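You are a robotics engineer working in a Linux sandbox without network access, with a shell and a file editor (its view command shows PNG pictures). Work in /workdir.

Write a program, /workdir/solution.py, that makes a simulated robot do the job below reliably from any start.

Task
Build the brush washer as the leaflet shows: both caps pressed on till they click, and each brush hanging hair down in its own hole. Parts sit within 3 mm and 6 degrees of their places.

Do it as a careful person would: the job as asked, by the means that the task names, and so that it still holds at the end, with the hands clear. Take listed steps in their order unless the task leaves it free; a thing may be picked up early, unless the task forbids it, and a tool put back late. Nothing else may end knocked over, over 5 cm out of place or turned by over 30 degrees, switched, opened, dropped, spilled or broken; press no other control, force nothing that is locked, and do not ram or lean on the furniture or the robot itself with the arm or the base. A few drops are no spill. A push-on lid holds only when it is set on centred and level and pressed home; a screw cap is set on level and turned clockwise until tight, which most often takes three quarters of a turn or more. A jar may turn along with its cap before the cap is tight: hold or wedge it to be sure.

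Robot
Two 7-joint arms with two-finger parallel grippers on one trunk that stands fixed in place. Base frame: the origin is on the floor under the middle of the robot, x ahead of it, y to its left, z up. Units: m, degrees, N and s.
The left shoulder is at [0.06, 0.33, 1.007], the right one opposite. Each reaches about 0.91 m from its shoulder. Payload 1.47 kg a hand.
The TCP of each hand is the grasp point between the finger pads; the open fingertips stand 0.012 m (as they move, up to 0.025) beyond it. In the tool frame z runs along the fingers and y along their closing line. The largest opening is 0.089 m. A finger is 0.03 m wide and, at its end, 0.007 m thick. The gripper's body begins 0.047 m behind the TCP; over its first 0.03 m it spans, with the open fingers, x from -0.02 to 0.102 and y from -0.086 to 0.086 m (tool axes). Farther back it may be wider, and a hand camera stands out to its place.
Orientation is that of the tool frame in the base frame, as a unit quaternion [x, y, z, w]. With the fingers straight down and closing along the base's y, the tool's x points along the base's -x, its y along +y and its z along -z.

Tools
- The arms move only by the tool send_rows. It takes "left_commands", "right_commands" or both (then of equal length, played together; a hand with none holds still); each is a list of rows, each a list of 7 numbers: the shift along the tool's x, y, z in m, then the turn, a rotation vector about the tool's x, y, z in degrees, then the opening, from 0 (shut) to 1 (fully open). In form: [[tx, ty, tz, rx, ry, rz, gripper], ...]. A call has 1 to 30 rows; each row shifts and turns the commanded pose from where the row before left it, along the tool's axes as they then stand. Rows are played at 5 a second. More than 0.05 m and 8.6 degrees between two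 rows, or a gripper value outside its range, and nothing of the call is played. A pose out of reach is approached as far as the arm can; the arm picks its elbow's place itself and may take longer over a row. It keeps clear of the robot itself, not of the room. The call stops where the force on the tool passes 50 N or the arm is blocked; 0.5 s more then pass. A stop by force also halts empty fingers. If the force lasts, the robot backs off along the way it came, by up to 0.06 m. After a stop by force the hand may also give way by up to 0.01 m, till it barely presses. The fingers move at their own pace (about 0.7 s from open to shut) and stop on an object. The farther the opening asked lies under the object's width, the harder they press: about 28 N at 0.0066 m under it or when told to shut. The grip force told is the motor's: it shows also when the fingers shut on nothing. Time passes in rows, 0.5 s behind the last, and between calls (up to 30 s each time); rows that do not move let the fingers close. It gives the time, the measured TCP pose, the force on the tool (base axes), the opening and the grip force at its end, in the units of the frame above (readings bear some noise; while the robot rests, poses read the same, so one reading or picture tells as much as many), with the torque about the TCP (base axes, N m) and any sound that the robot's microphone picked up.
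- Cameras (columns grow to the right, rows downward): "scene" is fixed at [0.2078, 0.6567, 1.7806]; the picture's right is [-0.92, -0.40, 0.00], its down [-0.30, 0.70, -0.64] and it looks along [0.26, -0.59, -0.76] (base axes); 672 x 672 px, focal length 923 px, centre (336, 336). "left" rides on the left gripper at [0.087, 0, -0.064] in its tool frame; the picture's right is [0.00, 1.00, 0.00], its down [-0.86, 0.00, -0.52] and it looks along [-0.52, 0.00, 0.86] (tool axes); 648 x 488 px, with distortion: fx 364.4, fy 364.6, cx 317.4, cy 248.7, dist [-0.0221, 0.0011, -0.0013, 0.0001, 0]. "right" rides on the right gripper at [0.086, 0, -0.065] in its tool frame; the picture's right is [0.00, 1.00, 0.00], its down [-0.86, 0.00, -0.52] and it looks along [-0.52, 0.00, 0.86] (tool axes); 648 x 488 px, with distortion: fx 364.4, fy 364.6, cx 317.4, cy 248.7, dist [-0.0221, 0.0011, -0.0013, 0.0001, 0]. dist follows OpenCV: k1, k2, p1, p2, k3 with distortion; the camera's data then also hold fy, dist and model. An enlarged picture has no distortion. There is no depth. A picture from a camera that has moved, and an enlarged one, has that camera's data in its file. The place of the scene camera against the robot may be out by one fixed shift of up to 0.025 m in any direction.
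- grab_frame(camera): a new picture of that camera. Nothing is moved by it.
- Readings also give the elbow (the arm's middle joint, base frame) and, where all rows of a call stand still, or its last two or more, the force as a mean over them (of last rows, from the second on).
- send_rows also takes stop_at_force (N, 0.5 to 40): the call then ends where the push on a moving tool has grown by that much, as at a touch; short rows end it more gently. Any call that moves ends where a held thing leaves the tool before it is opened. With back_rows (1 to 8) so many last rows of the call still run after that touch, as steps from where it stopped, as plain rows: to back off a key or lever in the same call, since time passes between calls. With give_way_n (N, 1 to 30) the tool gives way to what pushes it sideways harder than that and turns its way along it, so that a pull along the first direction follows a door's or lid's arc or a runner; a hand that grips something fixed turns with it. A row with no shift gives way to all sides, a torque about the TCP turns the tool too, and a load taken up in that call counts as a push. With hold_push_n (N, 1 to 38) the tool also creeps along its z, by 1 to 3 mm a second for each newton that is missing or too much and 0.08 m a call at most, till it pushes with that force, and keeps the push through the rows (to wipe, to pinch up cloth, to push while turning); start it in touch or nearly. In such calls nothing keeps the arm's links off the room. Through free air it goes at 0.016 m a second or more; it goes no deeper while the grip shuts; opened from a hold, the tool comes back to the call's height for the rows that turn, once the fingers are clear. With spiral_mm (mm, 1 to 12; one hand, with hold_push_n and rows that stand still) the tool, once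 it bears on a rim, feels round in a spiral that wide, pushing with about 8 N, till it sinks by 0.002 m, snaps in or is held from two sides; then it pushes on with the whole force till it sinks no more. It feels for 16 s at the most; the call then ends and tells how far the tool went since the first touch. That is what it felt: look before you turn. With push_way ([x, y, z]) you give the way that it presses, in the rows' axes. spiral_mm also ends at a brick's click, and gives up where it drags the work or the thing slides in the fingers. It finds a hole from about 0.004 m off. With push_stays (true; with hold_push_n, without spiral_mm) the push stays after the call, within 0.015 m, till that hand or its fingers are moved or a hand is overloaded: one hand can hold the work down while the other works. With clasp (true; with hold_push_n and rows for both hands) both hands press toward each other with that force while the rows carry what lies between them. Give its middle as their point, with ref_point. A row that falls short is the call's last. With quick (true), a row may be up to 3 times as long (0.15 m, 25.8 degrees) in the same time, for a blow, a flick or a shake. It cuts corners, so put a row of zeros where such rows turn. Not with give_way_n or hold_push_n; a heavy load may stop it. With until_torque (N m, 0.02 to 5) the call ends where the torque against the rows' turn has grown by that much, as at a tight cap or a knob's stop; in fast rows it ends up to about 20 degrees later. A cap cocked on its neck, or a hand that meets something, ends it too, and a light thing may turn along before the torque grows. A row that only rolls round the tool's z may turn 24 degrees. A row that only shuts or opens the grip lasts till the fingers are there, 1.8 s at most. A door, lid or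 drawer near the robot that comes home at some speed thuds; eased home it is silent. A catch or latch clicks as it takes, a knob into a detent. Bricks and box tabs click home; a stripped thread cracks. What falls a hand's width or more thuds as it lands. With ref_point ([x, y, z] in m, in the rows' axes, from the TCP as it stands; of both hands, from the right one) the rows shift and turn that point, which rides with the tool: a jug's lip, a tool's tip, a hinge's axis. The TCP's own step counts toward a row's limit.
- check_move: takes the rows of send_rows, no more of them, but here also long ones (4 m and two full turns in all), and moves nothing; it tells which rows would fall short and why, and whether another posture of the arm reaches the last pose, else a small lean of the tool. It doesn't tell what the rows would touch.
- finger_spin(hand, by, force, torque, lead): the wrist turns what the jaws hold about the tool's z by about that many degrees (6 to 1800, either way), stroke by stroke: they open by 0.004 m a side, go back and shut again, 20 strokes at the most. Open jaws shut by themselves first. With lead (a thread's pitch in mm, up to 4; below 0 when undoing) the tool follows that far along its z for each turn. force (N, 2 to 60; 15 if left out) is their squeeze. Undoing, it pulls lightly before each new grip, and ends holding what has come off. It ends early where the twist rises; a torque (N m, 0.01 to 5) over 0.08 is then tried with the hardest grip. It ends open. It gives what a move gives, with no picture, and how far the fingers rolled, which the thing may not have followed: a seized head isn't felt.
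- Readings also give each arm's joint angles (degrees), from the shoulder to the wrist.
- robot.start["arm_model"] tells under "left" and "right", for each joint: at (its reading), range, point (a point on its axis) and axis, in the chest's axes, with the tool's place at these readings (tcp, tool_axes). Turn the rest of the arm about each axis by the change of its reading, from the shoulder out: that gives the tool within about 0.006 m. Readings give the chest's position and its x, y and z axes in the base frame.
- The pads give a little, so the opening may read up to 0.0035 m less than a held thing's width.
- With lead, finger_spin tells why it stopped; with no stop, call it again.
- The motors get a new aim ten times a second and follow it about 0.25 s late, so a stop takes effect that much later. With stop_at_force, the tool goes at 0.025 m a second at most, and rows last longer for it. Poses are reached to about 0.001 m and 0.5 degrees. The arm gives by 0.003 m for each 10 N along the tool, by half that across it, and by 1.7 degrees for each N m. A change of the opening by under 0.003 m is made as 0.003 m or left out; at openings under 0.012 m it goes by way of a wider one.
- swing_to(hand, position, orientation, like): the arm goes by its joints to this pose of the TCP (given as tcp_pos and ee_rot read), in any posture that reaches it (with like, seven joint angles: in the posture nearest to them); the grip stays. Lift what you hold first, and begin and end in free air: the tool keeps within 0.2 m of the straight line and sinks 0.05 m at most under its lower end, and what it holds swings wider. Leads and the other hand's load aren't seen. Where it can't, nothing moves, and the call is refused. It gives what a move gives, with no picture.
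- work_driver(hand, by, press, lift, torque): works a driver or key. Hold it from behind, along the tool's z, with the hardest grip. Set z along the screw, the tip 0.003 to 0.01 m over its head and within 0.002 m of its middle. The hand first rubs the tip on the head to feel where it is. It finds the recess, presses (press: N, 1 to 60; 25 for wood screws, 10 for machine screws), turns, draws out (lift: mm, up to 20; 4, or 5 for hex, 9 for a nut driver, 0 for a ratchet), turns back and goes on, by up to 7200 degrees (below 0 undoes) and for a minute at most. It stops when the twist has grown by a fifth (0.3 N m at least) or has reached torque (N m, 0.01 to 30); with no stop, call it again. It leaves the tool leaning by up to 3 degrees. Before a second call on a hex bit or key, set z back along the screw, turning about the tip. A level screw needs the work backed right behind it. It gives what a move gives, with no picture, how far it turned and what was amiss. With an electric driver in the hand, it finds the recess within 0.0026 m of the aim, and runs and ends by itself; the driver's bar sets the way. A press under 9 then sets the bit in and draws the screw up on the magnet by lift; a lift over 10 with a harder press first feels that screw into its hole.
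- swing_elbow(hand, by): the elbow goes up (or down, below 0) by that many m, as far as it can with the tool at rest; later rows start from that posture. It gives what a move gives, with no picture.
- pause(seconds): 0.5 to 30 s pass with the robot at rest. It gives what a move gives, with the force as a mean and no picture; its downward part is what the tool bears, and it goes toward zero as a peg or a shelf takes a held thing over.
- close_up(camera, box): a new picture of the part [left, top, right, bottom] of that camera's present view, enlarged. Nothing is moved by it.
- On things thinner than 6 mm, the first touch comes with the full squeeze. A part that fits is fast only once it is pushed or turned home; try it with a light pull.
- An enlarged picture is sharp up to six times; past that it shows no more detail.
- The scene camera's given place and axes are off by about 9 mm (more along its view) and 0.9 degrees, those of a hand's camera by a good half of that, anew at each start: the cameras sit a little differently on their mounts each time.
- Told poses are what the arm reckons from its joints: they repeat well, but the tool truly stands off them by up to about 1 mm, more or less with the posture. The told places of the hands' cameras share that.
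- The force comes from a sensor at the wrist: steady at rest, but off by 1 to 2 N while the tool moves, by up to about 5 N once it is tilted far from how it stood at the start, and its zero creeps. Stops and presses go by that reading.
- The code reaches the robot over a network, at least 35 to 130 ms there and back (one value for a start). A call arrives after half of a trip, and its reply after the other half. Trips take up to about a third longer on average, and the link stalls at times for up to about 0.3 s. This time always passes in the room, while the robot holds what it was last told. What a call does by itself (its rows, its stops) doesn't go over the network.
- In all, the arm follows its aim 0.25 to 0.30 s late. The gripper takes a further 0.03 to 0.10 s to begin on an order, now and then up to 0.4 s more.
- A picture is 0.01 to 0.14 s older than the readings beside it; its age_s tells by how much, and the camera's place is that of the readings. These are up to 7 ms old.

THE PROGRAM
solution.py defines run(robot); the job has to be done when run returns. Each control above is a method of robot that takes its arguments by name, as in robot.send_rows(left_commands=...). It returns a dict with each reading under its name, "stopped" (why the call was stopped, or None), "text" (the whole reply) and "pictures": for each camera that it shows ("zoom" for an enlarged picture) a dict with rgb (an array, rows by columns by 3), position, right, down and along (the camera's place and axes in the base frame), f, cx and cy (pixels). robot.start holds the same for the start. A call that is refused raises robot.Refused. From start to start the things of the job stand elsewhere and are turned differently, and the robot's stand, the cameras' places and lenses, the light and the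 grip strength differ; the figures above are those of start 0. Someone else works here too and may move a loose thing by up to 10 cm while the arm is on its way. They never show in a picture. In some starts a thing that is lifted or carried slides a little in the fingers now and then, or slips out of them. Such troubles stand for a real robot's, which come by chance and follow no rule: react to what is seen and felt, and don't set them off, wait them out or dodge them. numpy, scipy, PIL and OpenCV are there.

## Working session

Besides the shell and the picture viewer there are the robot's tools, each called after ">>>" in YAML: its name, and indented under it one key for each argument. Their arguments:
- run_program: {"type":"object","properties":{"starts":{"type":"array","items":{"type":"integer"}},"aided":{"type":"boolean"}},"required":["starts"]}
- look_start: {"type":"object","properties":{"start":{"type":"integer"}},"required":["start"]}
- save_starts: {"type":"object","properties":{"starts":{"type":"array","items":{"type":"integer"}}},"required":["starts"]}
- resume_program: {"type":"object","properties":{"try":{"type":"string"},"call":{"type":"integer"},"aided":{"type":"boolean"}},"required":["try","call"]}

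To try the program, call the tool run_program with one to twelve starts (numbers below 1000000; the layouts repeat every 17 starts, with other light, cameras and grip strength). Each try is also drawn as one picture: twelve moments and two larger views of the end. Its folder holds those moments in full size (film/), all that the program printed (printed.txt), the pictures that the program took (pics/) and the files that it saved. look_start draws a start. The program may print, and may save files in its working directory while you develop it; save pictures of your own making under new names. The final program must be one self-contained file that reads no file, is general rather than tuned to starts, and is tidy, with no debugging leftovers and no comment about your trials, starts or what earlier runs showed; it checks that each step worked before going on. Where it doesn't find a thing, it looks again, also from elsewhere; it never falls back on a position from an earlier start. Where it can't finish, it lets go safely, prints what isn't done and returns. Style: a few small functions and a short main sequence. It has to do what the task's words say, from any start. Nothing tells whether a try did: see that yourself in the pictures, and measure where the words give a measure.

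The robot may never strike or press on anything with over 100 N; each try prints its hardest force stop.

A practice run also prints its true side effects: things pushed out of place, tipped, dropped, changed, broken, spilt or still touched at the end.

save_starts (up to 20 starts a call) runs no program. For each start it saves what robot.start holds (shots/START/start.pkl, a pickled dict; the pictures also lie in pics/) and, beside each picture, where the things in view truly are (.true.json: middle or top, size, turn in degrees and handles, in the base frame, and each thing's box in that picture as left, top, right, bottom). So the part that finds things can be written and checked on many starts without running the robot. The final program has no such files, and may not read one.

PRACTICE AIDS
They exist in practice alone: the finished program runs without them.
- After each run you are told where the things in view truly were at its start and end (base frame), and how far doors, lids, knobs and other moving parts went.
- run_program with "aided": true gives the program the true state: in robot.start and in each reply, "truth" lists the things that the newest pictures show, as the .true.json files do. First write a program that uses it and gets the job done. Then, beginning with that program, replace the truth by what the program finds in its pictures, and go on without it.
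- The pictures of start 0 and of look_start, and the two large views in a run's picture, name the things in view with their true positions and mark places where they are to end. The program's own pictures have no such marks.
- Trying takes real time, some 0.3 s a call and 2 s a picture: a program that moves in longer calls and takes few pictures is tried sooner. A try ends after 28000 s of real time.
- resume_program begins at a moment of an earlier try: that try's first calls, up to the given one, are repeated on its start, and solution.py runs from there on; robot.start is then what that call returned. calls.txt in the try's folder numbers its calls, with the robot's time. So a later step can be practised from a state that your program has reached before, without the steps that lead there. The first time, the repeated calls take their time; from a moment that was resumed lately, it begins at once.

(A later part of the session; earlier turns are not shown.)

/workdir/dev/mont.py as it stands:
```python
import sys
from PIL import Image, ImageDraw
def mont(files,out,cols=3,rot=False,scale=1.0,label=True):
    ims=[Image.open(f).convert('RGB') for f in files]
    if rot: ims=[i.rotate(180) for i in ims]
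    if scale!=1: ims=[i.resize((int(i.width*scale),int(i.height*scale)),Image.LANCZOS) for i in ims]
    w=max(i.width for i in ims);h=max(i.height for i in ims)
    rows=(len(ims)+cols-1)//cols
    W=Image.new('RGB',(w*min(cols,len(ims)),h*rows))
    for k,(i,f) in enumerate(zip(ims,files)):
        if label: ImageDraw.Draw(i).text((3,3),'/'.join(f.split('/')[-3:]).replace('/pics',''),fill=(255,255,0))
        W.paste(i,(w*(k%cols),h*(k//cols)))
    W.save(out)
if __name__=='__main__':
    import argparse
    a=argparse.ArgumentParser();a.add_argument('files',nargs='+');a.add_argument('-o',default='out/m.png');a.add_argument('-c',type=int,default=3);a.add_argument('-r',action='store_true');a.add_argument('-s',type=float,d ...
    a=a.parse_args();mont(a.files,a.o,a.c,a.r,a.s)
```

>>> run_program:
  starts: [197,198,199,200,201,202,203,204,205,206,207,208]

```text
start 197: the program ran to its end; ended at 817 s after 604 calls; force stops 0; side effects: none; picture: runs/053_start197/film.png
truly, at the start (base frame, m): washer base middle [0.566, -0.031, 0.774], turned -95.0 degrees; rinsing pot middle [0.575, 0.295, 0.792], turned -90.0 degrees; pot sieve middle [0.575, 0.205, 0.801], turned -90.0 degrees; washer post middle [0.665, 0.3, 0.845], turned -90.0 degrees; washer post middle [0.665, 0.24, 0.845], turned -90.0 degrees; brush rail middle [0.676, -0.31, 0.769], turned -90.0 degrees; orange brush middle [0.585, -0.312, 0.778], turned 0.0 degrees; teal brush middle [0.629, -0.312, 0.778], turned 0.0 degrees; pink brush middle [0.541, -0.312, 0.778], turned 0.0 degrees; post cap middle [0.665, 0.15, 0.772], turned -90.0 degrees; post cap middle [0.61, 0.15, 0.772], turned -90.0 degrees; washer part tray middle [0.61, 0.23, 0.77], turned -90.0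 degrees; hanging part tray middle [0.61, -0.31, 0.768], turned -90.0 degrees
truly, at the end (base frame, m): washer base middle [0.566, -0.031, 0.774], turned -95.0 degrees; rinsing pot middle [0.536, -0.029, 0.8], turned -113.0 degrees; pot sieve middle [0.536, -0.028, 0.813], turned -95.0 degrees; washer post middle [0.61, 0.061, 0.854], turned -110.0 degrees; washer post middle [0.594, -0.129, 0.853], turned -125.0 degrees; brush rail middle [0.602, -0.034, 0.918], turned -94.0 degrees; orange brush middle [0.604, 0.014, 0.9], turned 13.0 degrees; teal brush middle [0.602, -0.035, 0.9], turned 11.0 degrees; pink brush middle [0.598, -0.081, 0.9], turned 12.0 degrees; post cap middle [0.61, 0.061, 0.931], turned -88.0 degrees; post cap middle [0.594, -0.129, 0.931], turned -107.0 degrees; blank sheet middle [0.58, -0.56, 0.76], its own corners [[0.499, -0.483, 0.761], [0.511, -0.648, 0.761], [0.66, -0.637, 0.761], [0.649, -0.473, 0.761]], 100% lying open; hanging part tray middle [0.609, -0.31, 0.768], turned -90.0 degrees; washer part tray middle [0.61, 0.23, 0.77], turned -90.0 degrees
truly, parts that move: brush drawer slides from 0 (shut) to 300 (open) mm: 0 at the start, 0 to 0 on the way, 0 at the end; mixing flap turns from 0 (shut) to 180 (open) degrees: 180 at the start, 180 to 180 on the way, 180 at the end

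start 198: the program ran to its end; ended at 936 s after 658 calls; force stops 0; side effects: none; picture: runs/053_start198/film.png
truly, at the start (base frame, m): washer base middle [0.473, 0.02, 0.774], turned -90.0 degrees; rinsing pot middle [0.475, 0.345, 0.792], turned -90.0 degrees; pot sieve middle [0.475, 0.255, 0.801], turned -90.0 degrees; washer post middle [0.565, 0.35, 0.845], turned -90.0 degrees; washer post middle [0.565, 0.29, 0.845], turned -90.0 degrees; brush rail middle [0.569, -0.249, 0.769], turned -87.0 degrees; orange brush middle [0.478, -0.256, 0.778], turned 3.0 degrees; teal brush middle [0.522, -0.254, 0.778], turned 3.0 degrees; pink brush middle [0.434, -0.258, 0.778], turned 3.0 degrees; post cap middle [0.565, 0.2, 0.772], turned -90.0 degrees; post cap middle [0.51, 0.2, 0.772], turned -90.0 degrees; hanging part tray middle [0.503, -0.252, 0.768], turned -87.0 degrees; washer part tray middle [0.51, 0.28, 0.77], turned -90.0 degrees; washer leaflet middle [0.715, 0.045, 0.893], turned -90.0 degrees
truly, at the end (base frame, m): washer base middle [0.473, 0.02, 0.774], turned -90.0 degrees; rinsing pot middle [0.443, 0.021, 0.8], turned -117.0 degrees; pot sieve middle [0.444, 0.022, 0.813], turned -90.0 degrees; washer post middle [0.509, -0.074, 0.853], turned -122.0 degrees; washer post middle [0.509, 0.116, 0.853], turned -106.0 degrees; brush rail middle [0.509, 0.021, 0.918], turned -90.0 degrees; orange brush middle [0.51, 0.069, 0.9], turned 27.0 degrees; teal brush middle [0.509, 0.021, 0.9], turned 16.0 degrees; pink brush middle [0.509, -0.027, 0.9], turned 18.0 degrees; post cap middle [0.509, 0.116, 0.931], turned -86.0 degrees; post cap middle [0.51, -0.074, 0.931], turned -98.0 degrees; blank sheet middle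 [0.48, -0.51, 0.76], its own corners [[0.399, -0.433, 0.761], [0.411, -0.598, 0.761], [0.56, -0.587, 0.761], [0.549, -0.423, 0.761]], 100% lying open; washer part tray middle [0.51, 0.28, 0.77], turned -90.0 degrees; hanging part tray middle [0.502, -0.253, 0.768], turned -88.0 degrees
truly, parts that move: brush drawer slides from 0 (shut) to 300 (open) mm: 0 at the start, 0 to 0 on the way, 0 at the end; mixing flap turns from 0 (shut) to 180 (open) degrees: 180 at the start, 180 to 180 on the way, 180 at the end

start 199: the program ran to its end; ended at 1222 s after 846 calls; force stops 0; side effects: none; picture: runs/053_start199/film.png
truly, at the start (base frame, m): washer base middle [0.626, -0.142, 0.774], turned -89.0 degrees; rinsing pot middle [0.61, 0.19, 0.792], turned -87.0 degrees; pot sieve middle [0.614, 0.1, 0.801], turned -87.0 degrees; washer post middle [0.7, 0.199, 0.845], turned -87.0 degrees; washer post middle [0.703, 0.139, 0.845], turned -87.0 degrees; brush rail middle [0.714, -0.442, 0.769], turned -95.0 degrees; orange brush middle [0.623, -0.436, 0.778], turned -5.0 degrees; teal brush middle [0.667, -0.44, 0.778], turned -5.0 degrees; pink brush middle [0.579, -0.432, 0.778], turned -5.0 degrees; post cap middle [0.706, 0.049, 0.772], turned -87.0 degrees; post cap middle [0.651, 0.047, 0.772], turned -87.0 degrees; washer part tray middle [0.648, 0.126, 0.77], turned -87.0 degrees
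truly, at the end (base frame, m): washer base middle [0.626, -0.142, 0.774], turned -89.0 degrees; rinsing pot middle [0.597, -0.142, 0.8], turned -97.0 degrees; pot sieve middle [0.596, -0.142, 0.813], turned -89.0 degrees; washer post middle [0.575, -0.007, 0.767], turned -94.0 degrees; washer post middle [0.665, -0.236, 0.853], turned -108.0 degrees; brush rail middle [0.715, -0.442, 0.769], turned -95.0 degrees; orange brush middle [0.625, -0.436, 0.778], turned -5.0 degrees; teal brush middle [0.669, -0.44, 0.778], turned -5.0 degrees; pink brush middle [0.581, -0.432, 0.778], turned -5.0 degrees; post cap middle [0.706, 0.049, 0.772], turned -87.0 degrees; post cap middle [0.651, 0.047, 0.772], turned -87.0 degrees; hanging part tray middle [0.649, -0.436, 0.768], turned -95.0 degrees
truly, parts that move: brush drawer slides from 0 (shut) to 300 (open) mm: 0 at the start, 0 to 0 on the way, 0 at the end; mixing flap turns from 0 (shut) to 180 (open) degrees: 180 at the start, 180 to 180 on the way, 180 at the end
Trying again: the post is not in its place.
Trying again: the post is not in its place.
Trying again: the post is not in its place.
Trying again: the post is not in its place.
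Trying again: the post is not in its place.
Trying again: the post is not in its place.
Stopped: the rail could not be put on. Not done: ['rail', 'cap', 'cap', 'orange brush', 'teal brush', 'pink brush']

start 200: the program ran to its end; ended at 824 s after 599 calls; force stops 0; side effects: none; picture: runs/053_start200/film.png
truly, at the start (base frame, m): washer base middle [0.526, -0.035, 0.774], turned -96.0 degrees; rinsing pot middle [0.516, 0.307, 0.792], turned -90.0 degrees; pot sieve middle [0.515, 0.217, 0.801], turned -90.0 degrees; washer post middle [0.607, 0.311, 0.845], turned -90.0 degrees; washer post middle [0.606, 0.251, 0.845], turned -90.0 degrees; brush rail middle [0.607, -0.316, 0.769], turned -86.0 degrees; orange brush middle [0.517, -0.324, 0.778], turned 4.0 degrees; teal brush middle [0.561, -0.321, 0.778], turned 4.0 degrees; pink brush middle [0.473, -0.326, 0.778], turned 4.0 degrees; post cap middle [0.605, 0.161, 0.772], turned -90.0 degrees; post cap middle [0.55, 0.162, 0.772], turned -90.0 degrees; washer part tray middle [0.551, 0.242, 0.77], turned -90.0 degrees; hanging part tray middle [0.541, -0.32, 0.768], turned -86.0 degrees; washer leaflet middle [0.765, -0.005, 0.893], turned -90.0 degrees
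truly, at the end (base frame, m): washer base middle [0.526, -0.035, 0.774], turned -96.0 degrees; rinsing pot middle [0.496, -0.032, 0.8], turned -97.0 degrees; pot sieve middle [0.496, -0.031, 0.813], turned -97.0 degrees; washer post middle [0.572, 0.055, 0.853], turned -112.0 degrees; washer post middle [0.551, -0.133, 0.854], turned -128.0 degrees; brush rail middle [0.562, -0.039, 0.918], turned -97.0 degrees; orange brush middle [0.568, 0.008, 0.9], turned 20.0 degrees; teal brush middle [0.561, -0.039, 0.9], turned 11.0 degrees; pink brush middle [0.557, -0.087, 0.9], turned 11.0 degrees; post cap middle [0.572, 0.055, 0.931], turned -96.0 degrees; post cap middle [0.551, -0.133, 0.931], turned -104.0 degrees; blank sheet middle [0.53, -0.56, 0.76], its own corners [[0.449, -0.483, 0.761], [0.461, -0.648, 0.761], [0.61, -0.637, 0.761], [0.599, -0.473, 0.761]], 100% lying open; hanging part tray middle [0.541, -0.32, 0.768], turned -86.0 degrees; washer part tray middle [0.551, 0.242, 0.77], turned -90.0 degrees
truly, parts that move: brush drawer slides from 0 (shut) to 300 (open) mm: 0 at the start, 0 to 0 on the way, 0 at the end; mixing flap turns from 0 (shut) to 180 (open) degrees: 180 at the start, 180 to 180 on the way, 180 at the end

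start 201: the program ran to its end; ended at 844 s after 580 calls; force stops 0; side effects: none; picture: runs/053_start201/film.png
truly, at the start (base frame, m): washer base middle [0.592, 0.006, 0.774], turned -98.0 degrees; rinsing pot middle [0.56, 0.354, 0.792], turned -87.0 degrees; pot sieve middle [0.565, 0.264, 0.801], turned -87.0 degrees; washer post middle [0.65, 0.364, 0.845], turned -87.0 degrees; washer post middle [0.653, 0.305, 0.845], turned -87.0 degrees; brush rail middle [0.666, -0.261, 0.769], turned -88.0 degrees; orange brush middle [0.575, -0.266, 0.778], turned 2.0 degrees; teal brush middle [0.619, -0.265, 0.778], turned 2.0 degrees; pink brush middle [0.531, -0.268, 0.778], turned 2.0 degrees; post cap middle [0.658, 0.215, 0.772], turned -87.0 degrees; post cap middle [0.603, 0.212, 0.772], turned -87.0 degrees; hanging part tray middle [0.6, -0.263, 0.768], turned -88.0 degrees
truly, at the end (base frame, m): washer base middle [0.592, 0.006, 0.774], turned -98.0 degrees; rinsing pot middle [0.562, 0.009, 0.8], turned -93.0 degrees; pot sieve middle [0.563, 0.009, 0.813], turned -98.0 degrees; washer post middle [0.614, -0.093, 0.853], turned -108.0 degrees; washer post middle [0.64, 0.095, 0.853], turned -110.0 degrees; brush rail middle [0.628, 0.001, 0.918], turned -98.0 degrees; orange brush middle [0.634, 0.049, 0.9], turned 21.0 degrees; teal brush middle [0.629, 0.0, 0.9], turned 22.0 degrees; pink brush middle [0.622, -0.046, 0.9], turned 10.0 degrees; post cap middle [0.64, 0.095, 0.931], turned -93.0 degrees; post cap middle [0.614, -0.094, 0.931], turned -109.0 degrees; blank sheet middle [0.58, -0.51, 0.76], its own corners [[0.499, -0.433, 0.761], [0.511, -0.598, 0.761], [0.66, -0.587, 0.761], [0.649, -0.423,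 0.761]], 100% lying open; washer part tray middle [0.598, 0.291, 0.77], turned -87.0 degrees; hanging part tray middle [0.599, -0.263, 0.768], turned -88.0 degrees
truly, parts that move: brush drawer slides from 0 (shut) to 300 (open) mm: 0 at the start, 0 to 0 on the way, 0 at the end; mixing flap turns from 0 (shut) to 180 (open) degrees: 180 at the start, 180 to 180 on the way, 180 at the end

start 202: the program ran to its end; ended at 854 s after 578 calls; force stops 0; side effects: none; picture: runs/053_start202/film.png
truly, at the start (base frame, m): washer base middle [0.645, 0.007, 0.774], turned -84.0 degrees; rinsing pot middle [0.622, 0.351, 0.792], turned -90.0 degrees; pot sieve middle [0.621, 0.261, 0.801], turned -90.0 degrees; washer post middle [0.712, 0.355, 0.845], turned -90.0 degrees; washer post middle [0.712, 0.295, 0.845], turned -90.0 degrees; brush rail middle [0.72, -0.278, 0.769], turned -90.0 degrees; orange brush middle [0.629, -0.28, 0.778], turned 0.0 degrees; teal brush middle [0.673, -0.28, 0.778], turned 0.0 degrees; pink brush middle [0.585, -0.281, 0.778], turned 0.0 degrees; post cap middle [0.711, 0.205, 0.772], turned -90.0 degrees; post cap middle [0.656, 0.206, 0.772], turned -90.0 degrees; blank sheet middle [0.63, -0.51, 0.76], its own corners [[0.549, -0.433, 0.761], [0.561, -0.598, 0.761], [0.71, -0.587, 0.761], [0.699, -0.423, 0.761]], 100% lying open
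truly, at the end (base frame, m): washer base middle [0.645, 0.007, 0.774], turned -84.0 degrees; rinsing pot middle [0.616, 0.004, 0.8], turned -100.0 degrees; pot sieve middle [0.615, 0.005, 0.813], turned -83.0 degrees; washer post middle [0.671, 0.105, 0.853], turned -97.0 degrees; washer post middle [0.691, -0.083, 0.853], turned -124.0 degrees; brush rail middle [0.681, 0.011, 0.918], turned -84.0 degrees; orange brush middle [0.676, 0.059, 0.9], turned 11.0 degrees; teal brush middle [0.68, 0.011, 0.9], turned 17.0 degrees; pink brush middle [0.685, -0.037, 0.9], turned 13.0 degrees; post cap middle [0.67, 0.105, 0.931], turned -83.0 degrees; post cap middle [0.691, -0.084, 0.931], turned -103.0 degrees; blank sheet middle [0.63, -0.51, 0.76], its own corners [[0.549, -0.433, 0.761], [0.561, -0.598, 0.761], [0.71, -0.587, 0.761], [0.699, -0.423, 0.761]], 100% lying open; hanging part tray middle [0.654, -0.278, 0.768], turned -90.0 degrees; washer part tray middle [0.656, 0.286, 0.77], turned -90.0 degrees
truly, parts that move: brush drawer slides from 0 (shut) to 300 (open) mm: 0 at the start, 0 to 0 on the way, 0 at the end; mixing flap turns from 0 (shut) to 180 (open) degrees: 180 at the start, 180 to 180 on the way, 180 at the end

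start 203: the program ran to its end; ended at 883 s after 620 calls; force stops 0; side effects: none; picture: runs/053_start203/film.png
truly, at the start (base frame, m): washer base middle [0.531, 0.008, 0.774], turned -84.0 degrees; rinsing pot middle [0.523, 0.376, 0.792], turned -91.0 degrees; pot sieve middle [0.521, 0.286, 0.801], turned -91.0 degrees; washer post middle [0.614, 0.379, 0.845], turned -91.0 degrees; washer post middle [0.612, 0.319, 0.845], turned -91.0 degrees; brush rail middle [0.624, -0.294, 0.769], turned -89.0 degrees; orange brush middle [0.534, -0.297, 0.778], turned 1.0 degrees; teal brush middle [0.578, -0.296, 0.778], turned 1.0 degrees; pink brush middle [0.49, -0.298, 0.778], turned 1.0 degrees; post cap middle [0.61, 0.229, 0.772], turned -91.0 degrees; post cap middle [0.555, 0.23, 0.772], turned -91.0 degrees; washer part tray middle [0.557, 0.31, 0.77], turned -91.0 degrees; hanging part tray middle [0.558, -0.295, 0.768], turned -89.0 degrees; washer leaflet middle [0.765, 0.045, 0.893], turned -90.0 degrees; brush drawer middle [0.596, 0.09, 0.648], slid to 0.0 (shut 0.0, open 0.3); blank sheet middle [0.53, -0.51, 0.76], its own corners [[0.449, -0.433, 0.761], [0.461, -0.598, 0.761], [0.61, -0.587, 0.761], [0.599, -0.423, 0.761]], 100% lying open
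truly, at the end (base frame, m): washer base middle [0.531, 0.008, 0.774], turned -84.0 degrees; rinsing pot middle [0.501, 0.004, 0.8], turned -102.0 degrees; pot sieve middle [0.502, 0.004, 0.813], turned -84.0 degrees; washer post middle [0.556, 0.106, 0.853], turned -116.0 degrees; washer post middle [0.577, -0.083, 0.854], turned -121.0 degrees; brush rail middle [0.566, 0.012, 0.918], turned -84.0 degrees; teal brush middle [0.567, 0.012, 0.9], turned 13.0 degrees; pink brush middle [0.571, -0.036, 0.9], turned 8.0 degrees; post cap middle [0.556, 0.106, 0.931], turned -110.0 degrees; post cap middle [0.577, -0.083, 0.931], turned -103.0 degrees; blank sheet middle [0.53, -0.51, 0.76], its own corners [[0.449, -0.433, 0.761], [0.461, -0.598, 0.761], [0.61, -0.587, 0.761], [0.599, -0.423, 0.761]], 100% lying open; washer part tray middle [0.557, 0.31, 0.77], turned -91.0 degrees; hanging part tray middle [0.558, -0.295, 0.768], turned -89.0 degrees
truly, parts that move: brush drawer slides from 0 (shut) to 300 (open) mm: 0 at the start, 0 to 0 on the way, 0 at the end; mixing flap turns from 0 (shut) to 180 (open) degrees: 180 at the start, 180 to 180 on the way, 180 at the end

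start 204: the program ran to its end; ended at 2403 s after 1893 calls; force stops 0; side effects: none; picture: runs/053_start204/film.png
truly, at the start (base frame, m): washer base middle [0.623, -0.052, 0.774], turned -91.0 degrees; rinsing pot middle [0.568, 0.291, 0.792], turned -95.0 degrees; pot sieve middle [0.561, 0.202, 0.801], turned -95.0 degrees; washer post middle [0.659, 0.289, 0.845], turned -95.0 degrees; washer post middle [0.654, 0.229, 0.845], turned -95.0 degrees; brush rail middle [0.667, -0.322, 0.769], turned -93.0 degrees; orange brush middle [0.577, -0.319, 0.778], turned -3.0 degrees; teal brush middle [0.621, -0.321, 0.778], turned -3.0 degrees; pink brush middle [0.533, -0.316, 0.778], turned -3.0 degrees; post cap middle [0.645, 0.139, 0.772], turned -95.0 degrees; post cap middle [0.591, 0.144, 0.772], turned -95.0 degrees; blank sheet middle [0.58, -0.56, 0.76], its own corners [[0.499, -0.483, 0.761], [0.511, -0.648, 0.761], [0.661, -0.637, 0.761], [0.649, -0.472, 0.761]], 100% lying open; washer part tray middle [0.598, 0.224, 0.77], turned -95.0 degrees
truly, at the end (base frame, m): washer base middle [0.623, -0.052, 0.774], turned -91.0 degrees; rinsing pot middle [0.593, -0.051, 0.8], turned -105.0 degrees; pot sieve middle [0.593, -0.051, 0.813], turned -91.0 degrees; washer post middle [0.674, 0.195, 0.771], turned 179.0 degrees; washer post middle [0.656, -0.148, 0.853], turned -127.0 degrees; brush rail middle [0.667, -0.322, 0.769], turned -93.0 degrees; orange brush middle [0.577, -0.319, 0.778], turned -3.0 degrees; teal brush middle [0.621, -0.321, 0.778], turned -3.0 degrees; pink brush middle [0.533, -0.316, 0.778], turned -3.0 degrees; post cap middle [0.645, 0.139, 0.772], turned -95.0 degrees; post cap middle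 [0.591, 0.144, 0.772], turned -95.0 degrees; blank sheet middle [0.58, -0.56, 0.76], its own corners [[0.499, -0.483, 0.761], [0.511, -0.648, 0.761], [0.661, -0.637, 0.761], [0.649, -0.472, 0.761]], 100% lying open; hanging part tray middle [0.601, -0.318, 0.768], turned -93.0 degrees; washer part tray middle [0.598, 0.223, 0.77], turned -95.0 degrees
truly, parts that move: brush drawer slides from 0 (shut) to 300 (open) mm: 0 at the start, 0 to 0 on the way, 0 at the end
Trying again: the post slipped out of the fingers.
Trying again: the post is nowhere to be seen.
Trying again: the post is nowhere to be seen.
Trying again: the post is nowhere to be seen.
Trying again: the post is nowhere to be seen.
Trying again: the post is nowhere to be seen.
Stopped: the post could not be put on. Not done: ['post', 'rail', 'cap', 'cap', 'orange brush', 'teal brush', 'pink brush']

start 205: the program ran to its end; ended at 812 s after 596 calls; force stops 0; side effects: none; picture: runs/053_start205/film.png
truly, at the start (base frame, m): washer base middle [0.524, -0.148, 0.774], turned -86.0 degrees; rinsing pot middle [0.508, 0.191, 0.792], turned -92.0 degrees; pot sieve middle [0.504, 0.101, 0.801], turned -92.0 degrees; washer post middle [0.598, 0.193, 0.845], turned -92.0 degrees; washer post middle [0.596, 0.133, 0.845], turned -92.0 degrees; brush rail middle [0.61, -0.423, 0.769], turned -86.0 degrees; orange brush middle [0.52, -0.431, 0.778], turned 4.0 degrees; teal brush middle [0.564, -0.428, 0.778], turned 4.0 degrees; pink brush middle [0.476, -0.434, 0.778], turned 4.0 degrees; post cap middle [0.592, 0.043, 0.772], turned -92.0 degrees; post cap middle [0.537, 0.045, 0.772], turned -92.0 degrees; hanging part tray middle [0.544, -0.428, 0.768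], turned -86.0 degrees; washer part tray middle [0.54, 0.125, 0.77], turned -92.0 degrees; washer leaflet middle [0.765, -0.105, 0.893], turned -90.0 degrees; blank sheet middle [0.53, -0.66, 0.76], its own corners [[0.449, -0.583, 0.761], [0.461, -0.748, 0.761], [0.61, -0.737, 0.761], [0.599, -0.573, 0.761]], 100% lying open
truly, at the end (base frame, m): washer base middle [0.524, -0.148, 0.774], turned -86.0 degrees; rinsing pot middle [0.494, -0.149, 0.8], turned -109.0 degrees; pot sieve middle [0.493, -0.148, 0.813], turned -89.0 degrees; washer post middle [0.553, -0.051, 0.853], turned -104.0 degrees; washer post middle [0.567, -0.24, 0.853], turned -104.0 degrees; brush rail middle [0.56, -0.146, 0.918], turned -86.0 degrees; orange brush middle [0.557, -0.097, 0.9], turned 10.0 degrees; teal brush middle [0.56, -0.146, 0.9], turned 20.0 degrees; pink brush middle [0.564, -0.195, 0.9], turned 1.0 degrees; post cap middle [0.553, -0.051, 0.931], turned -90.0 degrees; post cap middle [0.567, -0.24, 0.931], turned -107.0 degrees; hanging part tray middle [0.544, -0.428, 0.768], turned -86.0 degrees; blank sheet middle [0.53, -0.66, 0.76], its own corners [[0.449, -0.583, 0.761], [0.461, -0.748, 0.761], [0.61, -0.737, 0.761], [0.599, -0.573, 0.761]], 100% lying open
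truly, parts that move: brush drawer slides from 0 (shut) to 300 (open) mm: 0 at the start, 0 to 0 on the way, 0 at the end; mixing flap turns from 0 (shut) to 180 (open) degrees: 180 at the start, 180 to 180 on the way, 180 at the end

start 206: the program ran to its end; ended at 892 s after 605 calls; force stops 0; side effects: none; picture: runs/053_start206/film.png
truly, at the start (base frame, m): washer base middle [0.676, -0.081, 0.774], turned -86.0 degrees; rinsing pot middle [0.61, 0.261, 0.792], turned -92.0 degrees; pot sieve middle [0.607, 0.171, 0.801], turned -92.0 degrees; washer post middle [0.7, 0.263, 0.845], turned -92.0 degrees; washer post middle [0.699, 0.203, 0.845], turned -92.0 degrees; brush rail middle [0.726, -0.36, 0.769], turned -90.0 degrees; orange brush middle [0.635, -0.362, 0.778], turned 0.0 degrees; teal brush middle [0.679, -0.362, 0.778], turned 0.0 degrees; pink brush middle [0.591, -0.362, 0.778], turned 0.0 degrees; post cap middle [0.696, 0.113, 0.772], turned -92.0 degrees; post cap middle [0.641, 0.115, 0.772], turned -92.0 degrees
truly, at the end (base frame, m): washer base middle [0.676, -0.081, 0.774], turned -86.0 degrees; rinsing pot middle [0.646, -0.084, 0.8], turned -111.0 degrees; pot sieve middle [0.646, -0.083, 0.813], turned -85.0 degrees; washer post middle [0.705, 0.016, 0.853], turned -100.0 degrees; washer post middle [0.718, -0.173, 0.853], turned -117.0 degrees; brush rail middle [0.712, -0.079, 0.918], turned -86.0 degrees; orange brush middle [0.71, -0.031, 0.9], turned 10.0 degrees; teal brush middle [0.713, -0.079, 0.9], turned 11.0 degrees; pink brush middle [0.715, -0.127, 0.9], turned 4.0 degrees; post cap middle [0.705, 0.016, 0.931], turned -119.0 degrees; post cap middle [0.719, -0.173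, 0.931], turned -108.0 degrees; hanging part tray middle [0.66, -0.36, 0.768], turned -90.0 degrees; blank sheet middle [0.63, -0.61, 0.76], its own corners [[0.549, -0.533, 0.761], [0.561, -0.698, 0.761], [0.711, -0.687, 0.761], [0.699, -0.522, 0.761]], 100% lying open
truly, parts that move: brush drawer slides from 0 (shut) to 300 (open) mm: 0 at the start, 0 to 0 on the way, 0 at the end; mixing flap turns from 0 (shut) to 180 (open) degrees: 180 at the start, 180 to 180 on the way, 180 at the end
Trying again: the cap is not where it should be.

start 207: the program ran to its end; ended at 849 s after 616 calls; force stops 0; side effects: none; picture: runs/053_start207/film.png
truly, at the start (base frame, m): washer base middle [0.674, -0.089, 0.774], turned -94.0 degrees; rinsing pot middle [0.619, 0.268, 0.792], turned -90.0 degrees; pot sieve middle [0.619, 0.178, 0.801], turned -90.0 degrees; washer post middle [0.71, 0.273, 0.845], turned -90.0 degrees; washer post middle [0.709, 0.213, 0.845], turned -90.0 degrees; brush rail middle [0.708, -0.377, 0.769], turned -89.0 degrees; orange brush middle [0.617, -0.38, 0.778], turned 1.0 degrees; teal brush middle [0.661, -0.38, 0.778], turned 1.0 degrees; pink brush middle [0.573, -0.381, 0.778], turned 1.0 degrees; post cap middle [0.708, 0.123, 0.772], turned -90.0 degrees; post cap middle [0.653, 0.123, 0.772], turned -90.0 degrees; blank sheet middle [0.63, -0.61, 0.76], its own corners [[0.549, -0.533, 0.761], [0.561, -0.698, 0.761], [0.71, -0.687, 0.761], [0.699, -0.523, 0.761]], 100% lying open
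truly, at the end (base frame, m): washer base middle [0.674, -0.089, 0.774], turned -94.0 degrees; rinsing pot middle [0.643, -0.086, 0.8], turned -114.0 degrees; pot sieve middle [0.644, -0.085, 0.813], turned -95.0 degrees; washer post middle [0.717, 0.004, 0.854], turned -94.0 degrees; washer post middle [0.702, -0.186, 0.853], turned -126.0 degrees; brush rail middle [0.71, -0.091, 0.918], turned -95.0 degrees; orange brush middle [0.713, -0.044, 0.9], turned 12.0 degrees; teal brush middle [0.71, -0.092, 0.9], turned 1.0 degrees; pink brush middle [0.706, -0.14, 0.9], turned -3.0 degrees; post cap middle [0.717, 0.004, 0.931], turned -92.0 degrees; post cap middle [0.703, -0.186, 0.931], turned -108.0 degrees; hanging part tray middle [0.641, -0.378, 0.768], turned -89.0 degrees; blank sheet middle [0.63, -0.61, 0.76], its own corners [[0.549, -0.533, 0.761], [0.561, -0.698, 0.761], [0.71, -0.687, 0.761], [0.699, -0.523, 0.761]], 100% lying open
truly, parts that move: brush drawer slides from 0 (shut) to 300 (open) mm: 0 at the start, 0 to 0 on the way, 0 at the end; mixing flap turns from 0 (shut) to 180 (open) degrees: 180 at the start, 180 to 180 on the way, 180 at the end

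start 208: the program ran to its end; ended at 878 s after 641 calls; force stops 0; side effects: none; picture: runs/053_start208/film.png
truly, at the start (base frame, m): washer base middle [0.695, -0.083, 0.774], turned -92.0 degrees; rinsing pot middle [0.666, 0.258, 0.792], turned -93.0 degrees; pot sieve middle [0.661, 0.168, 0.801], turned -93.0 degrees; washer post middle [0.757, 0.258, 0.845], turned -93.0 degrees; washer post middle [0.753, 0.198, 0.845], turned -93.0 degrees; brush rail middle [0.769, -0.399, 0.769], turned -90.0 degrees; orange brush middle [0.678, -0.401, 0.778], turned 0.0 degrees; teal brush middle [0.722, -0.401, 0.778], turned 0.0 degrees; pink brush middle [0.634, -0.401, 0.778], turned 0.0 degrees; post cap middle [0.748, 0.108, 0.772], turned -93.0 degrees; post cap middle [0.693, 0.111, 0.772], turned -93.0 degrees
truly, at the end (base frame, m): washer base middle [0.695, -0.083, 0.774], turned -92.0 degrees; rinsing pot middle [0.665, -0.081, 0.8], turned -111.0 degrees; pot sieve middle [0.666, -0.081, 0.813], turned -93.0 degrees; washer post middle [0.734, 0.011, 0.853], turned -96.0 degrees; washer post middle [0.727, -0.179, 0.853], turned -113.0 degrees; brush rail middle [0.731, -0.084, 0.918], turned -92.0 degrees; orange brush middle [0.734, -0.037, 0.9], turned 8.0 degrees; teal brush middle [0.732, -0.085, 0.9], turned -5.0 degrees; pink brush middle [0.729, -0.133, 0.9], turned 8.0 degrees; post cap middle [0.734, 0.011, 0.931], turned -89.0 degrees; post cap middle [0.727, -0.179, 0.931], turned -110.0 degrees; hanging part tray middle [0.706, -0.399, 0.768], turned -90.0 degrees
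truly, parts that move: brush drawer slides from 0 (shut) to 300 (open) mm: 0 at the start, 0 to 0 on the way, 0 at the end; mixing flap turns from 0 (shut) to 180 (open) degrees: 180 at the start, 180 to 180 on the way, 180 at the end
```

```bash
cd /workdir; ls runs/053_start199 runs/053_start199/film; cat runs/053_start199/printed.txt; wc -l runs/053_start199/calls.txt; sed -n '215,330p' runs/053_start199/calls.txt | awk '{printf "%s:%s:%s ", $1,$2,substr($4,1,5)}'
```

```text
runs/053_start199:
calls.txt
film
film.png
pics
printed.txt
solution.py

runs/053_start199/film:
00_0s.png
01_39s.png
02_86s.png
03_132s.png
04_192s.png
05_269s.png
06_419s.png
07_578s.png
08_722s.png
09_848s.png
10_1044s.png
11_1222s.png
Trying again: the post is not in its place.
Trying again: the post is not in its place.
Trying again: the post is not in its place.
Trying again: the post is not in its place.
Trying again: the post is not in its place.
Trying again: the post is not in its place.
Stopped: the rail could not be put on. Not done: ['rail', 'cap', 'cap', 'orange brush', 'teal brush', 'pink brush']
844 runs/053_start199/calls.txt
215:274.1:send_ 216:275.0:send_ 217:276.1:send_ 218:277.0:send_ 219:279.2:send_ 220:280.1:send_ 221:281.0:send_ 222:282.1:send_ 223:283.4:send_ 224:284.7:send_ 225:285.9:send_ 226:287.1:pause 227:287.2:close 228:291.8:send_ 229:293.5:send_ 230:298.2:check 231:303.9:send_ 232:309.5:send_ 233:310.6:pause 234:310.7:close 235:314.3:send_ 236:315.5:pause 237:315.6:close 238:316.6:send_ 239:317.5:send_ 240:318.9:send_ 241:320.2:send_ 242:321.2:send_ 243:325.1:send_ 244:326.0:send_ 245:327.1:pause 246:327.2:close 247:328.5:pause 248:328.6:close 249:330.3:send_ 250:332.0:send_ 251:332.9:send_ 252:333.7:send_ 253:334.6:send_ 254:335.7:send_ 255:337.2:send_ 256:338.2:send_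 257:339.5:send_ 258:340.9:send_ 259:342.1:pause 260:342.2:close 261:346.4:send_ 262:348.0:send_ 263:349.3:swing 264:353.9:check 265:357.5:send_ 266:362.5:send_ 267:363.6:pause 268:363.7:close 269:367.3:send_ 270:368.4:pause 271:368.5:close 272:369.6:send_ 273:370.4:send_ 274:371.9:send_ 275:372.9:send_ 276:374.0:send_ 277:376.4:send_ 278:377.3:send_ 279:378.4:pause 280:378.5:close 281:379.8:pause 282:379.9:close 283:381.3:send_ 284:382.2:send_ 285:383.1:send_ 286:383.9:send_ 287:384.8:send_ 288:385.7:send_ 289:387.0:send_ 290:388.0:send_ 291:389.3:send_ 292:390.6:send_ 293:391.7:pause 294:391.8:close 295:397.2:send_ 296:398.3:send_ 297:399.8:check 298:404.5:send_ 299:414.4:send_ 300:415.5:pause 301:415.6:close 302:419.1:send_ 303:420.2:pause 304:420.4:close 305:421.3:send_ 306:422.2:send_ 307:423.6:send_ 308:424.7:send_ 309:425.8:send_ 310:429.2:send_ 311:430.1:send_ 312:431.2:pause 313:431.3:close 314:434.9:send_ 315:435.8:send_ 316:436.9:pause 317:437.0:close 318:438.9:pause 319:439.0:close 320:440.2:pause 321:440.4:close 322:441.9:send_ 323:442.7:send_ 324:443.8:pause 325:443.9:close 326:446.0:pause 327:446.1:close 328:447.5:pause 329:447.6:close 330:450.7:send_ 
```

View /workdir/runs/053_start199/film.png

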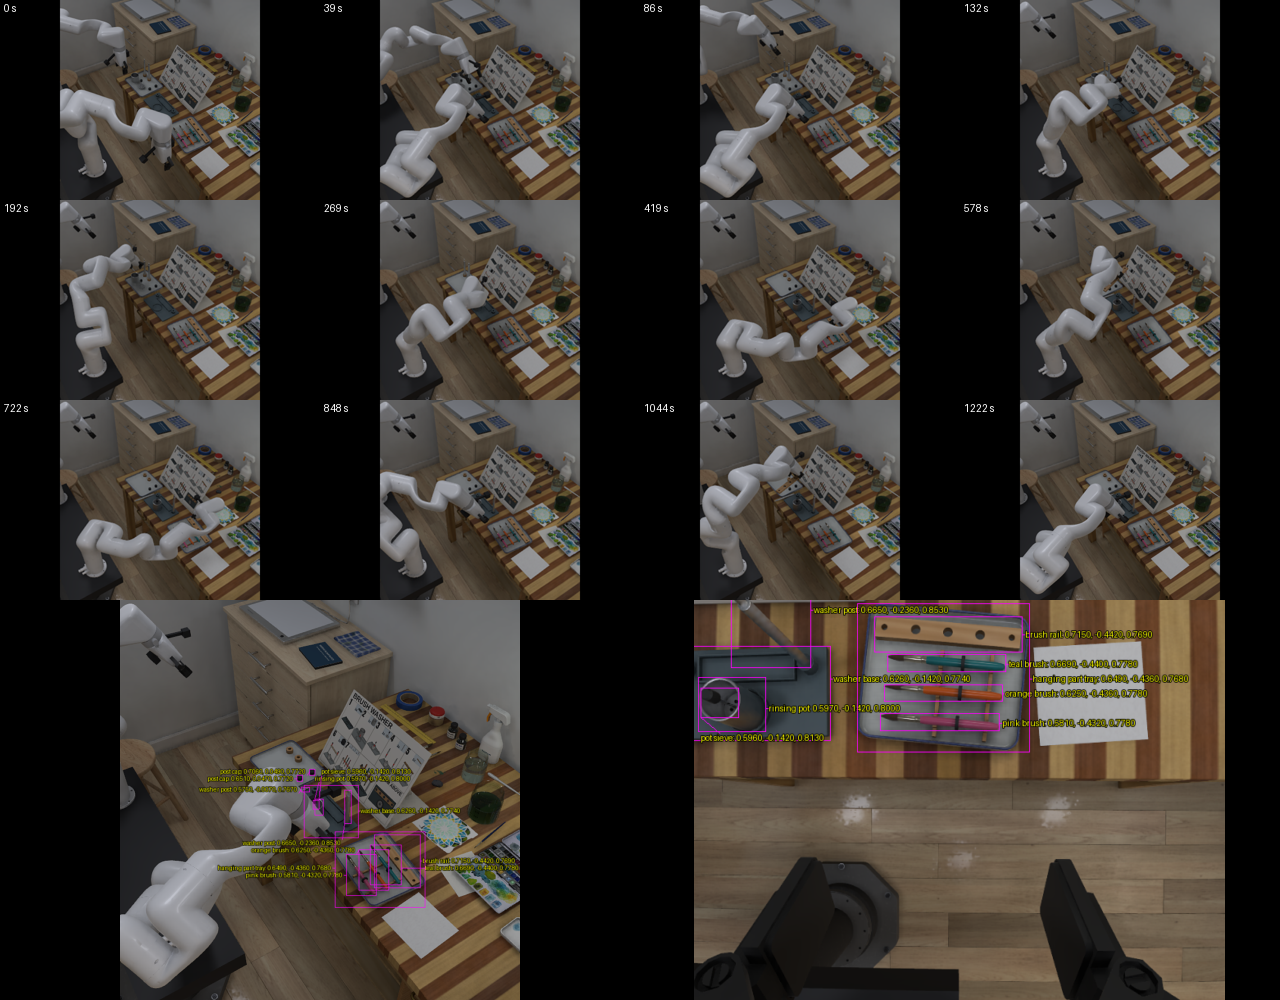

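View /workdir/runs/053_start204/film.png

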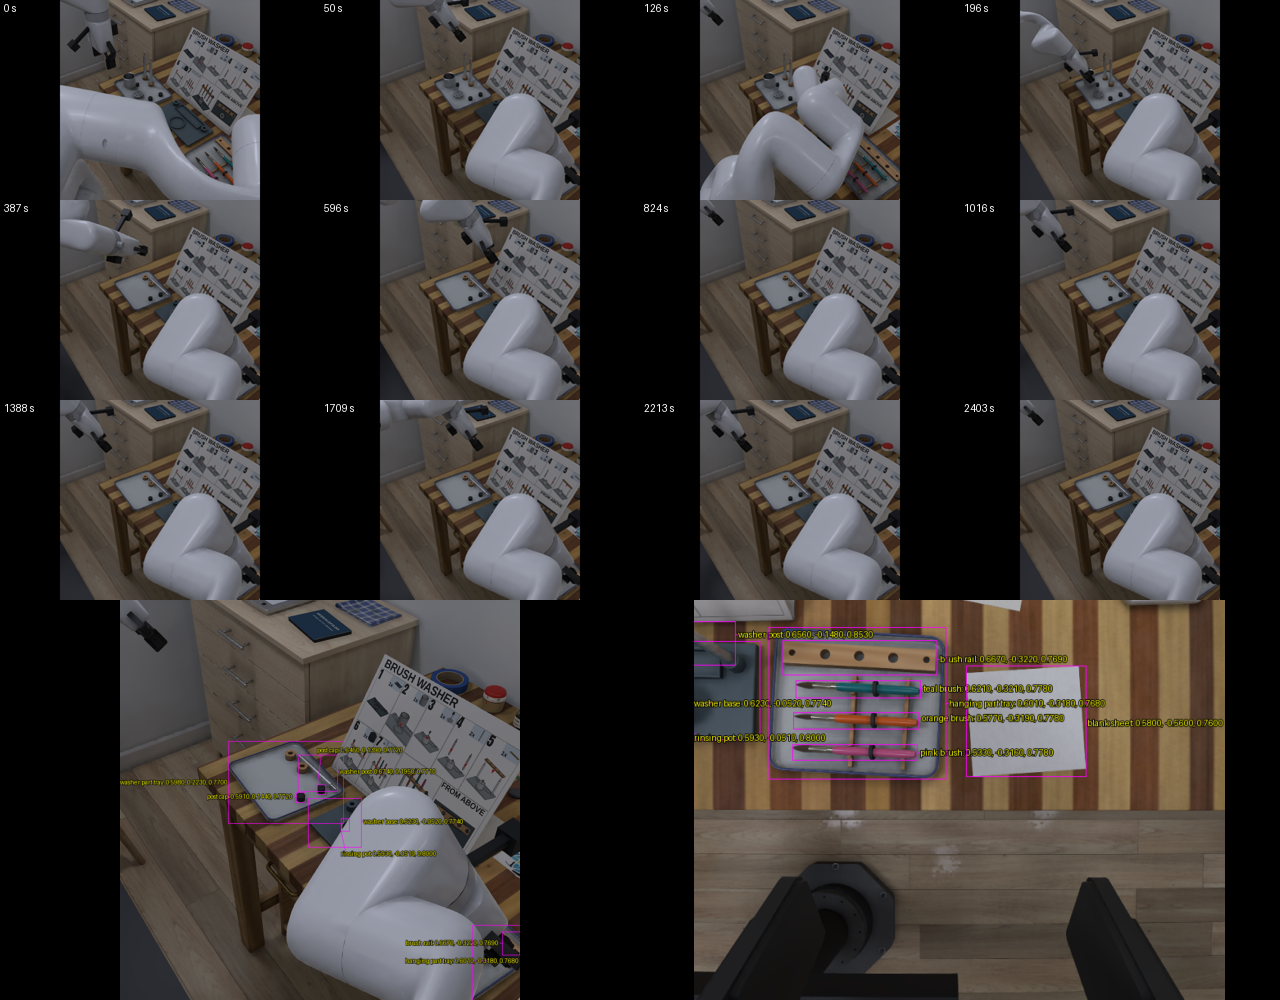

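View /workdir/runs/053_start203/film.png

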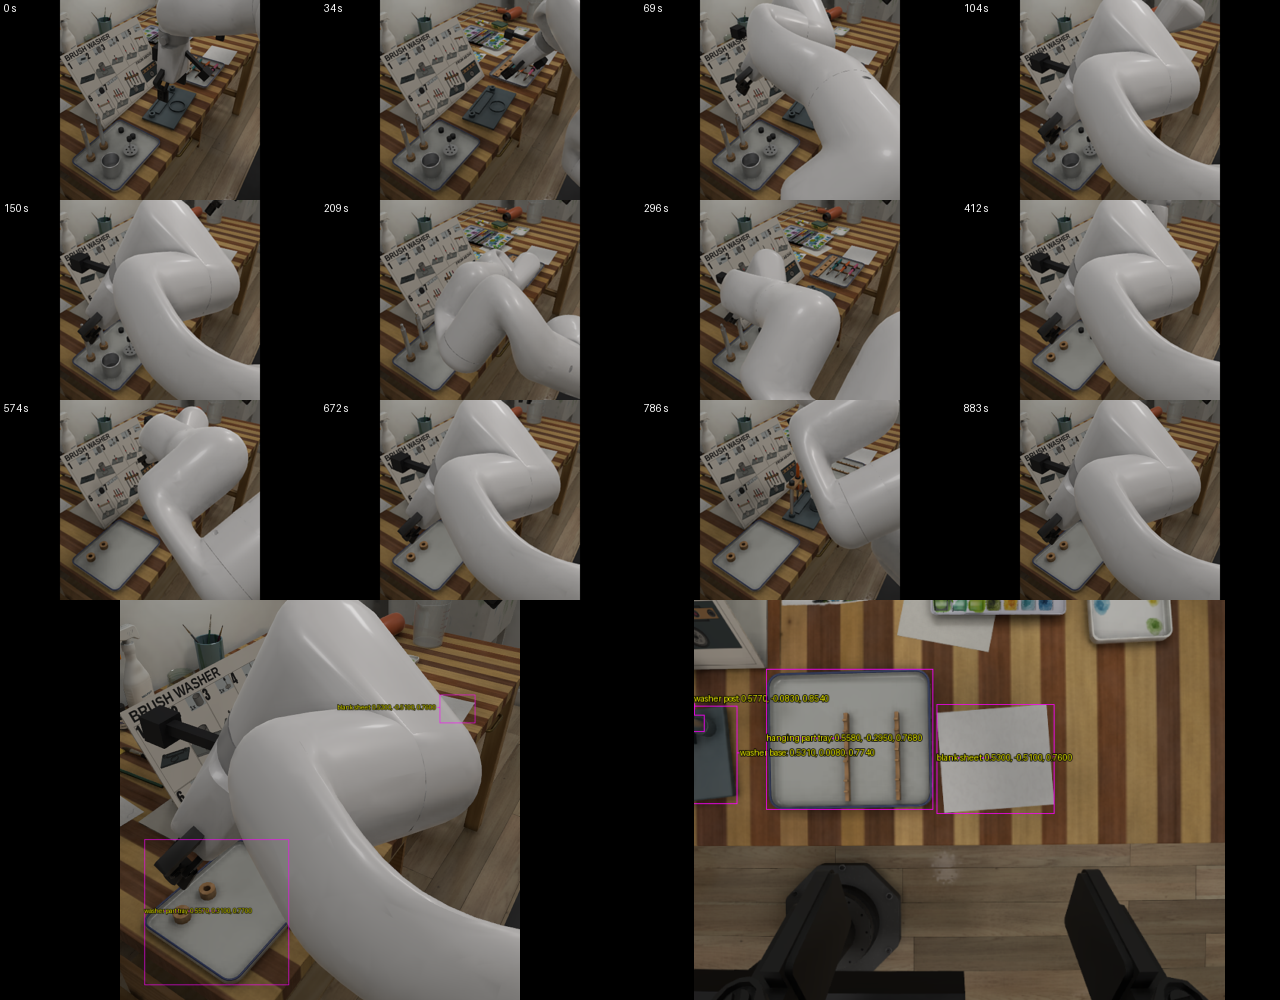

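```bash
cd /workdir; ls runs/053_start199/pics/*.png | sed 's/.*\///' | tr '\n' ' ' | cut -c1-2200; echo; ls runs/053_start203/pics/*.png | tail -4; cat runs/053_start199/pics/$(ls runs/053_start199/pics | grep json | sed -n 80p) | head -c 900
```

```text
000_left.png 000_right.png 000_scene.png 008_zoom.png 013_zoom.png 018_zoom.png 023_zoom.png 028_zoom.png 033_zoom.png 038_zoom.png 040_zoom.png 045_zoom.png 047_zoom.png 049_zoom.png 052_zoom.png 054_zoom.png 056_zoom.png 058_zoom.png 061_zoom.png 063_zoom.png 065_zoom.png 067_zoom.png 070_zoom.png 072_zoom.png 074_zoom.png 076_zoom.png 079_zoom.png 081_zoom.png 083_zoom.png 085_zoom.png 088_zoom.png 090_zoom.png 092_zoom.png 094_zoom.png 102_zoom.png 107_zoom.png 112_zoom.png 116_zoom.png 121_zoom.png 126_zoom.png 131_zoom.png 133_zoom.png 137_zoom.png 139_zoom.png 142_zoom.png 144_zoom.png 146_zoom.png 148_zoom.png 150_zoom.png 152_zoom.png 155_zoom.png 157_zoom.png 159_zoom.png 161_zoom.png 163_zoom.png 165_zoom.png 168_zoom.png 170_zoom.png 172_zoom.png 174_zoom.png 176_zoom.png 178_zoom.png 180_zoom.png 189_zoom.png 192_zoom.png 203_zoom.png 205_zoom.png 218_zoom.png 227_zoom.png 231_zoom.png 240_zoom.png 243_zoom.png 260_zoom.png 268_zoom.png 271_zoom.png 281_zoom.png 283_zoom.png 296_zoom.png 305_zoom.png 308_zoom.png 318_zoom.png 320_zoom.png 332_zoom.png 340_zoom.png 344_zoom.png 353_zoom.png 357_zoom.png 359_zoom.png 361_zoom.png 366_zoom.png 368_zoom.png 370_zoom.png 374_zoom.png 376_zoom.png 378_zoom.png 380_zoom.png 382_zoom.png 384_zoom.png 386_zoom.png 391_zoom.png 395_zoom.png 397_zoom.png 401_zoom.png 403_zoom.png 407_zoom.png 410_zoom.png 412_zoom.png 414_zoom.png 416_zoom.png 418_zoom.png 420_zoom.png 436_zoom.png 438_zoom.png 442_zoom.png 444_zoom.png 452_zoom.png 455_zoom.png 464_zoom.png 469_zoom.png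 471_zoom.png 473_zoom.png 477_zoom.png 479_zoom.png 481_zoom.png 485_zoom.png 487_zoom.png 489_zoom.png 491_zoom.png 493_zoom.png 495_zoom.png 500_zoom.png 504_zoom.png 506_zoom.png 508_zoom.png 512_zoom.png 516_zoom.png 518_zoom.png 520_zoom.png 522_zoom.png 524_zoom.png 540_zoom.png 542_zoom.png 546_zoom.png 548_zoom.png 552_zoom.png 557_zoom.png 568_zoom.png 571_zoom.png 580_zoom.png 584_zoom.png 586_zoom.png 590_zoom.png 592_zoom.png 594_zoom.png 598_zoom.png 601_zoom.png 603_zoom.png 605_zoom.png 607_zoom.png 609_zoom.png 613_zoom.png 617_zoom.png 619_zoom.png 621_zoom.png 623_zoom.png 639_zoom.png 641_zoom.png 645_zoom.png 647_zoom.png 6

runs/053_start203/pics/661_zoom.png
runs/053_start203/pics/665_zoom.png
runs/053_start203/pics/670_zoom.png
runs/053_start203/pics/674_zoom.png
{"position": [0.7326, 0.1895, 1.0251], "right": [-0.259, -0.9659, -0.0038], "down": [-0.9656, 0.2591, -0.025], "along": [0.025, -0.0029, -0.9997], "f": 1055.6, "cx": 329.5, "cy": 13.6, "age_s": 0.047}
```

```bash
cd /workdir; python3 dev/mont.py runs/053_start199/pics/{281,283,296,318,320,332,340,353,357,361,366}_zoom.png runs/053_start203/pics/665_zoom.png -c 4 -s 0.6 -o out/a.png
```

```text
(no output)
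```

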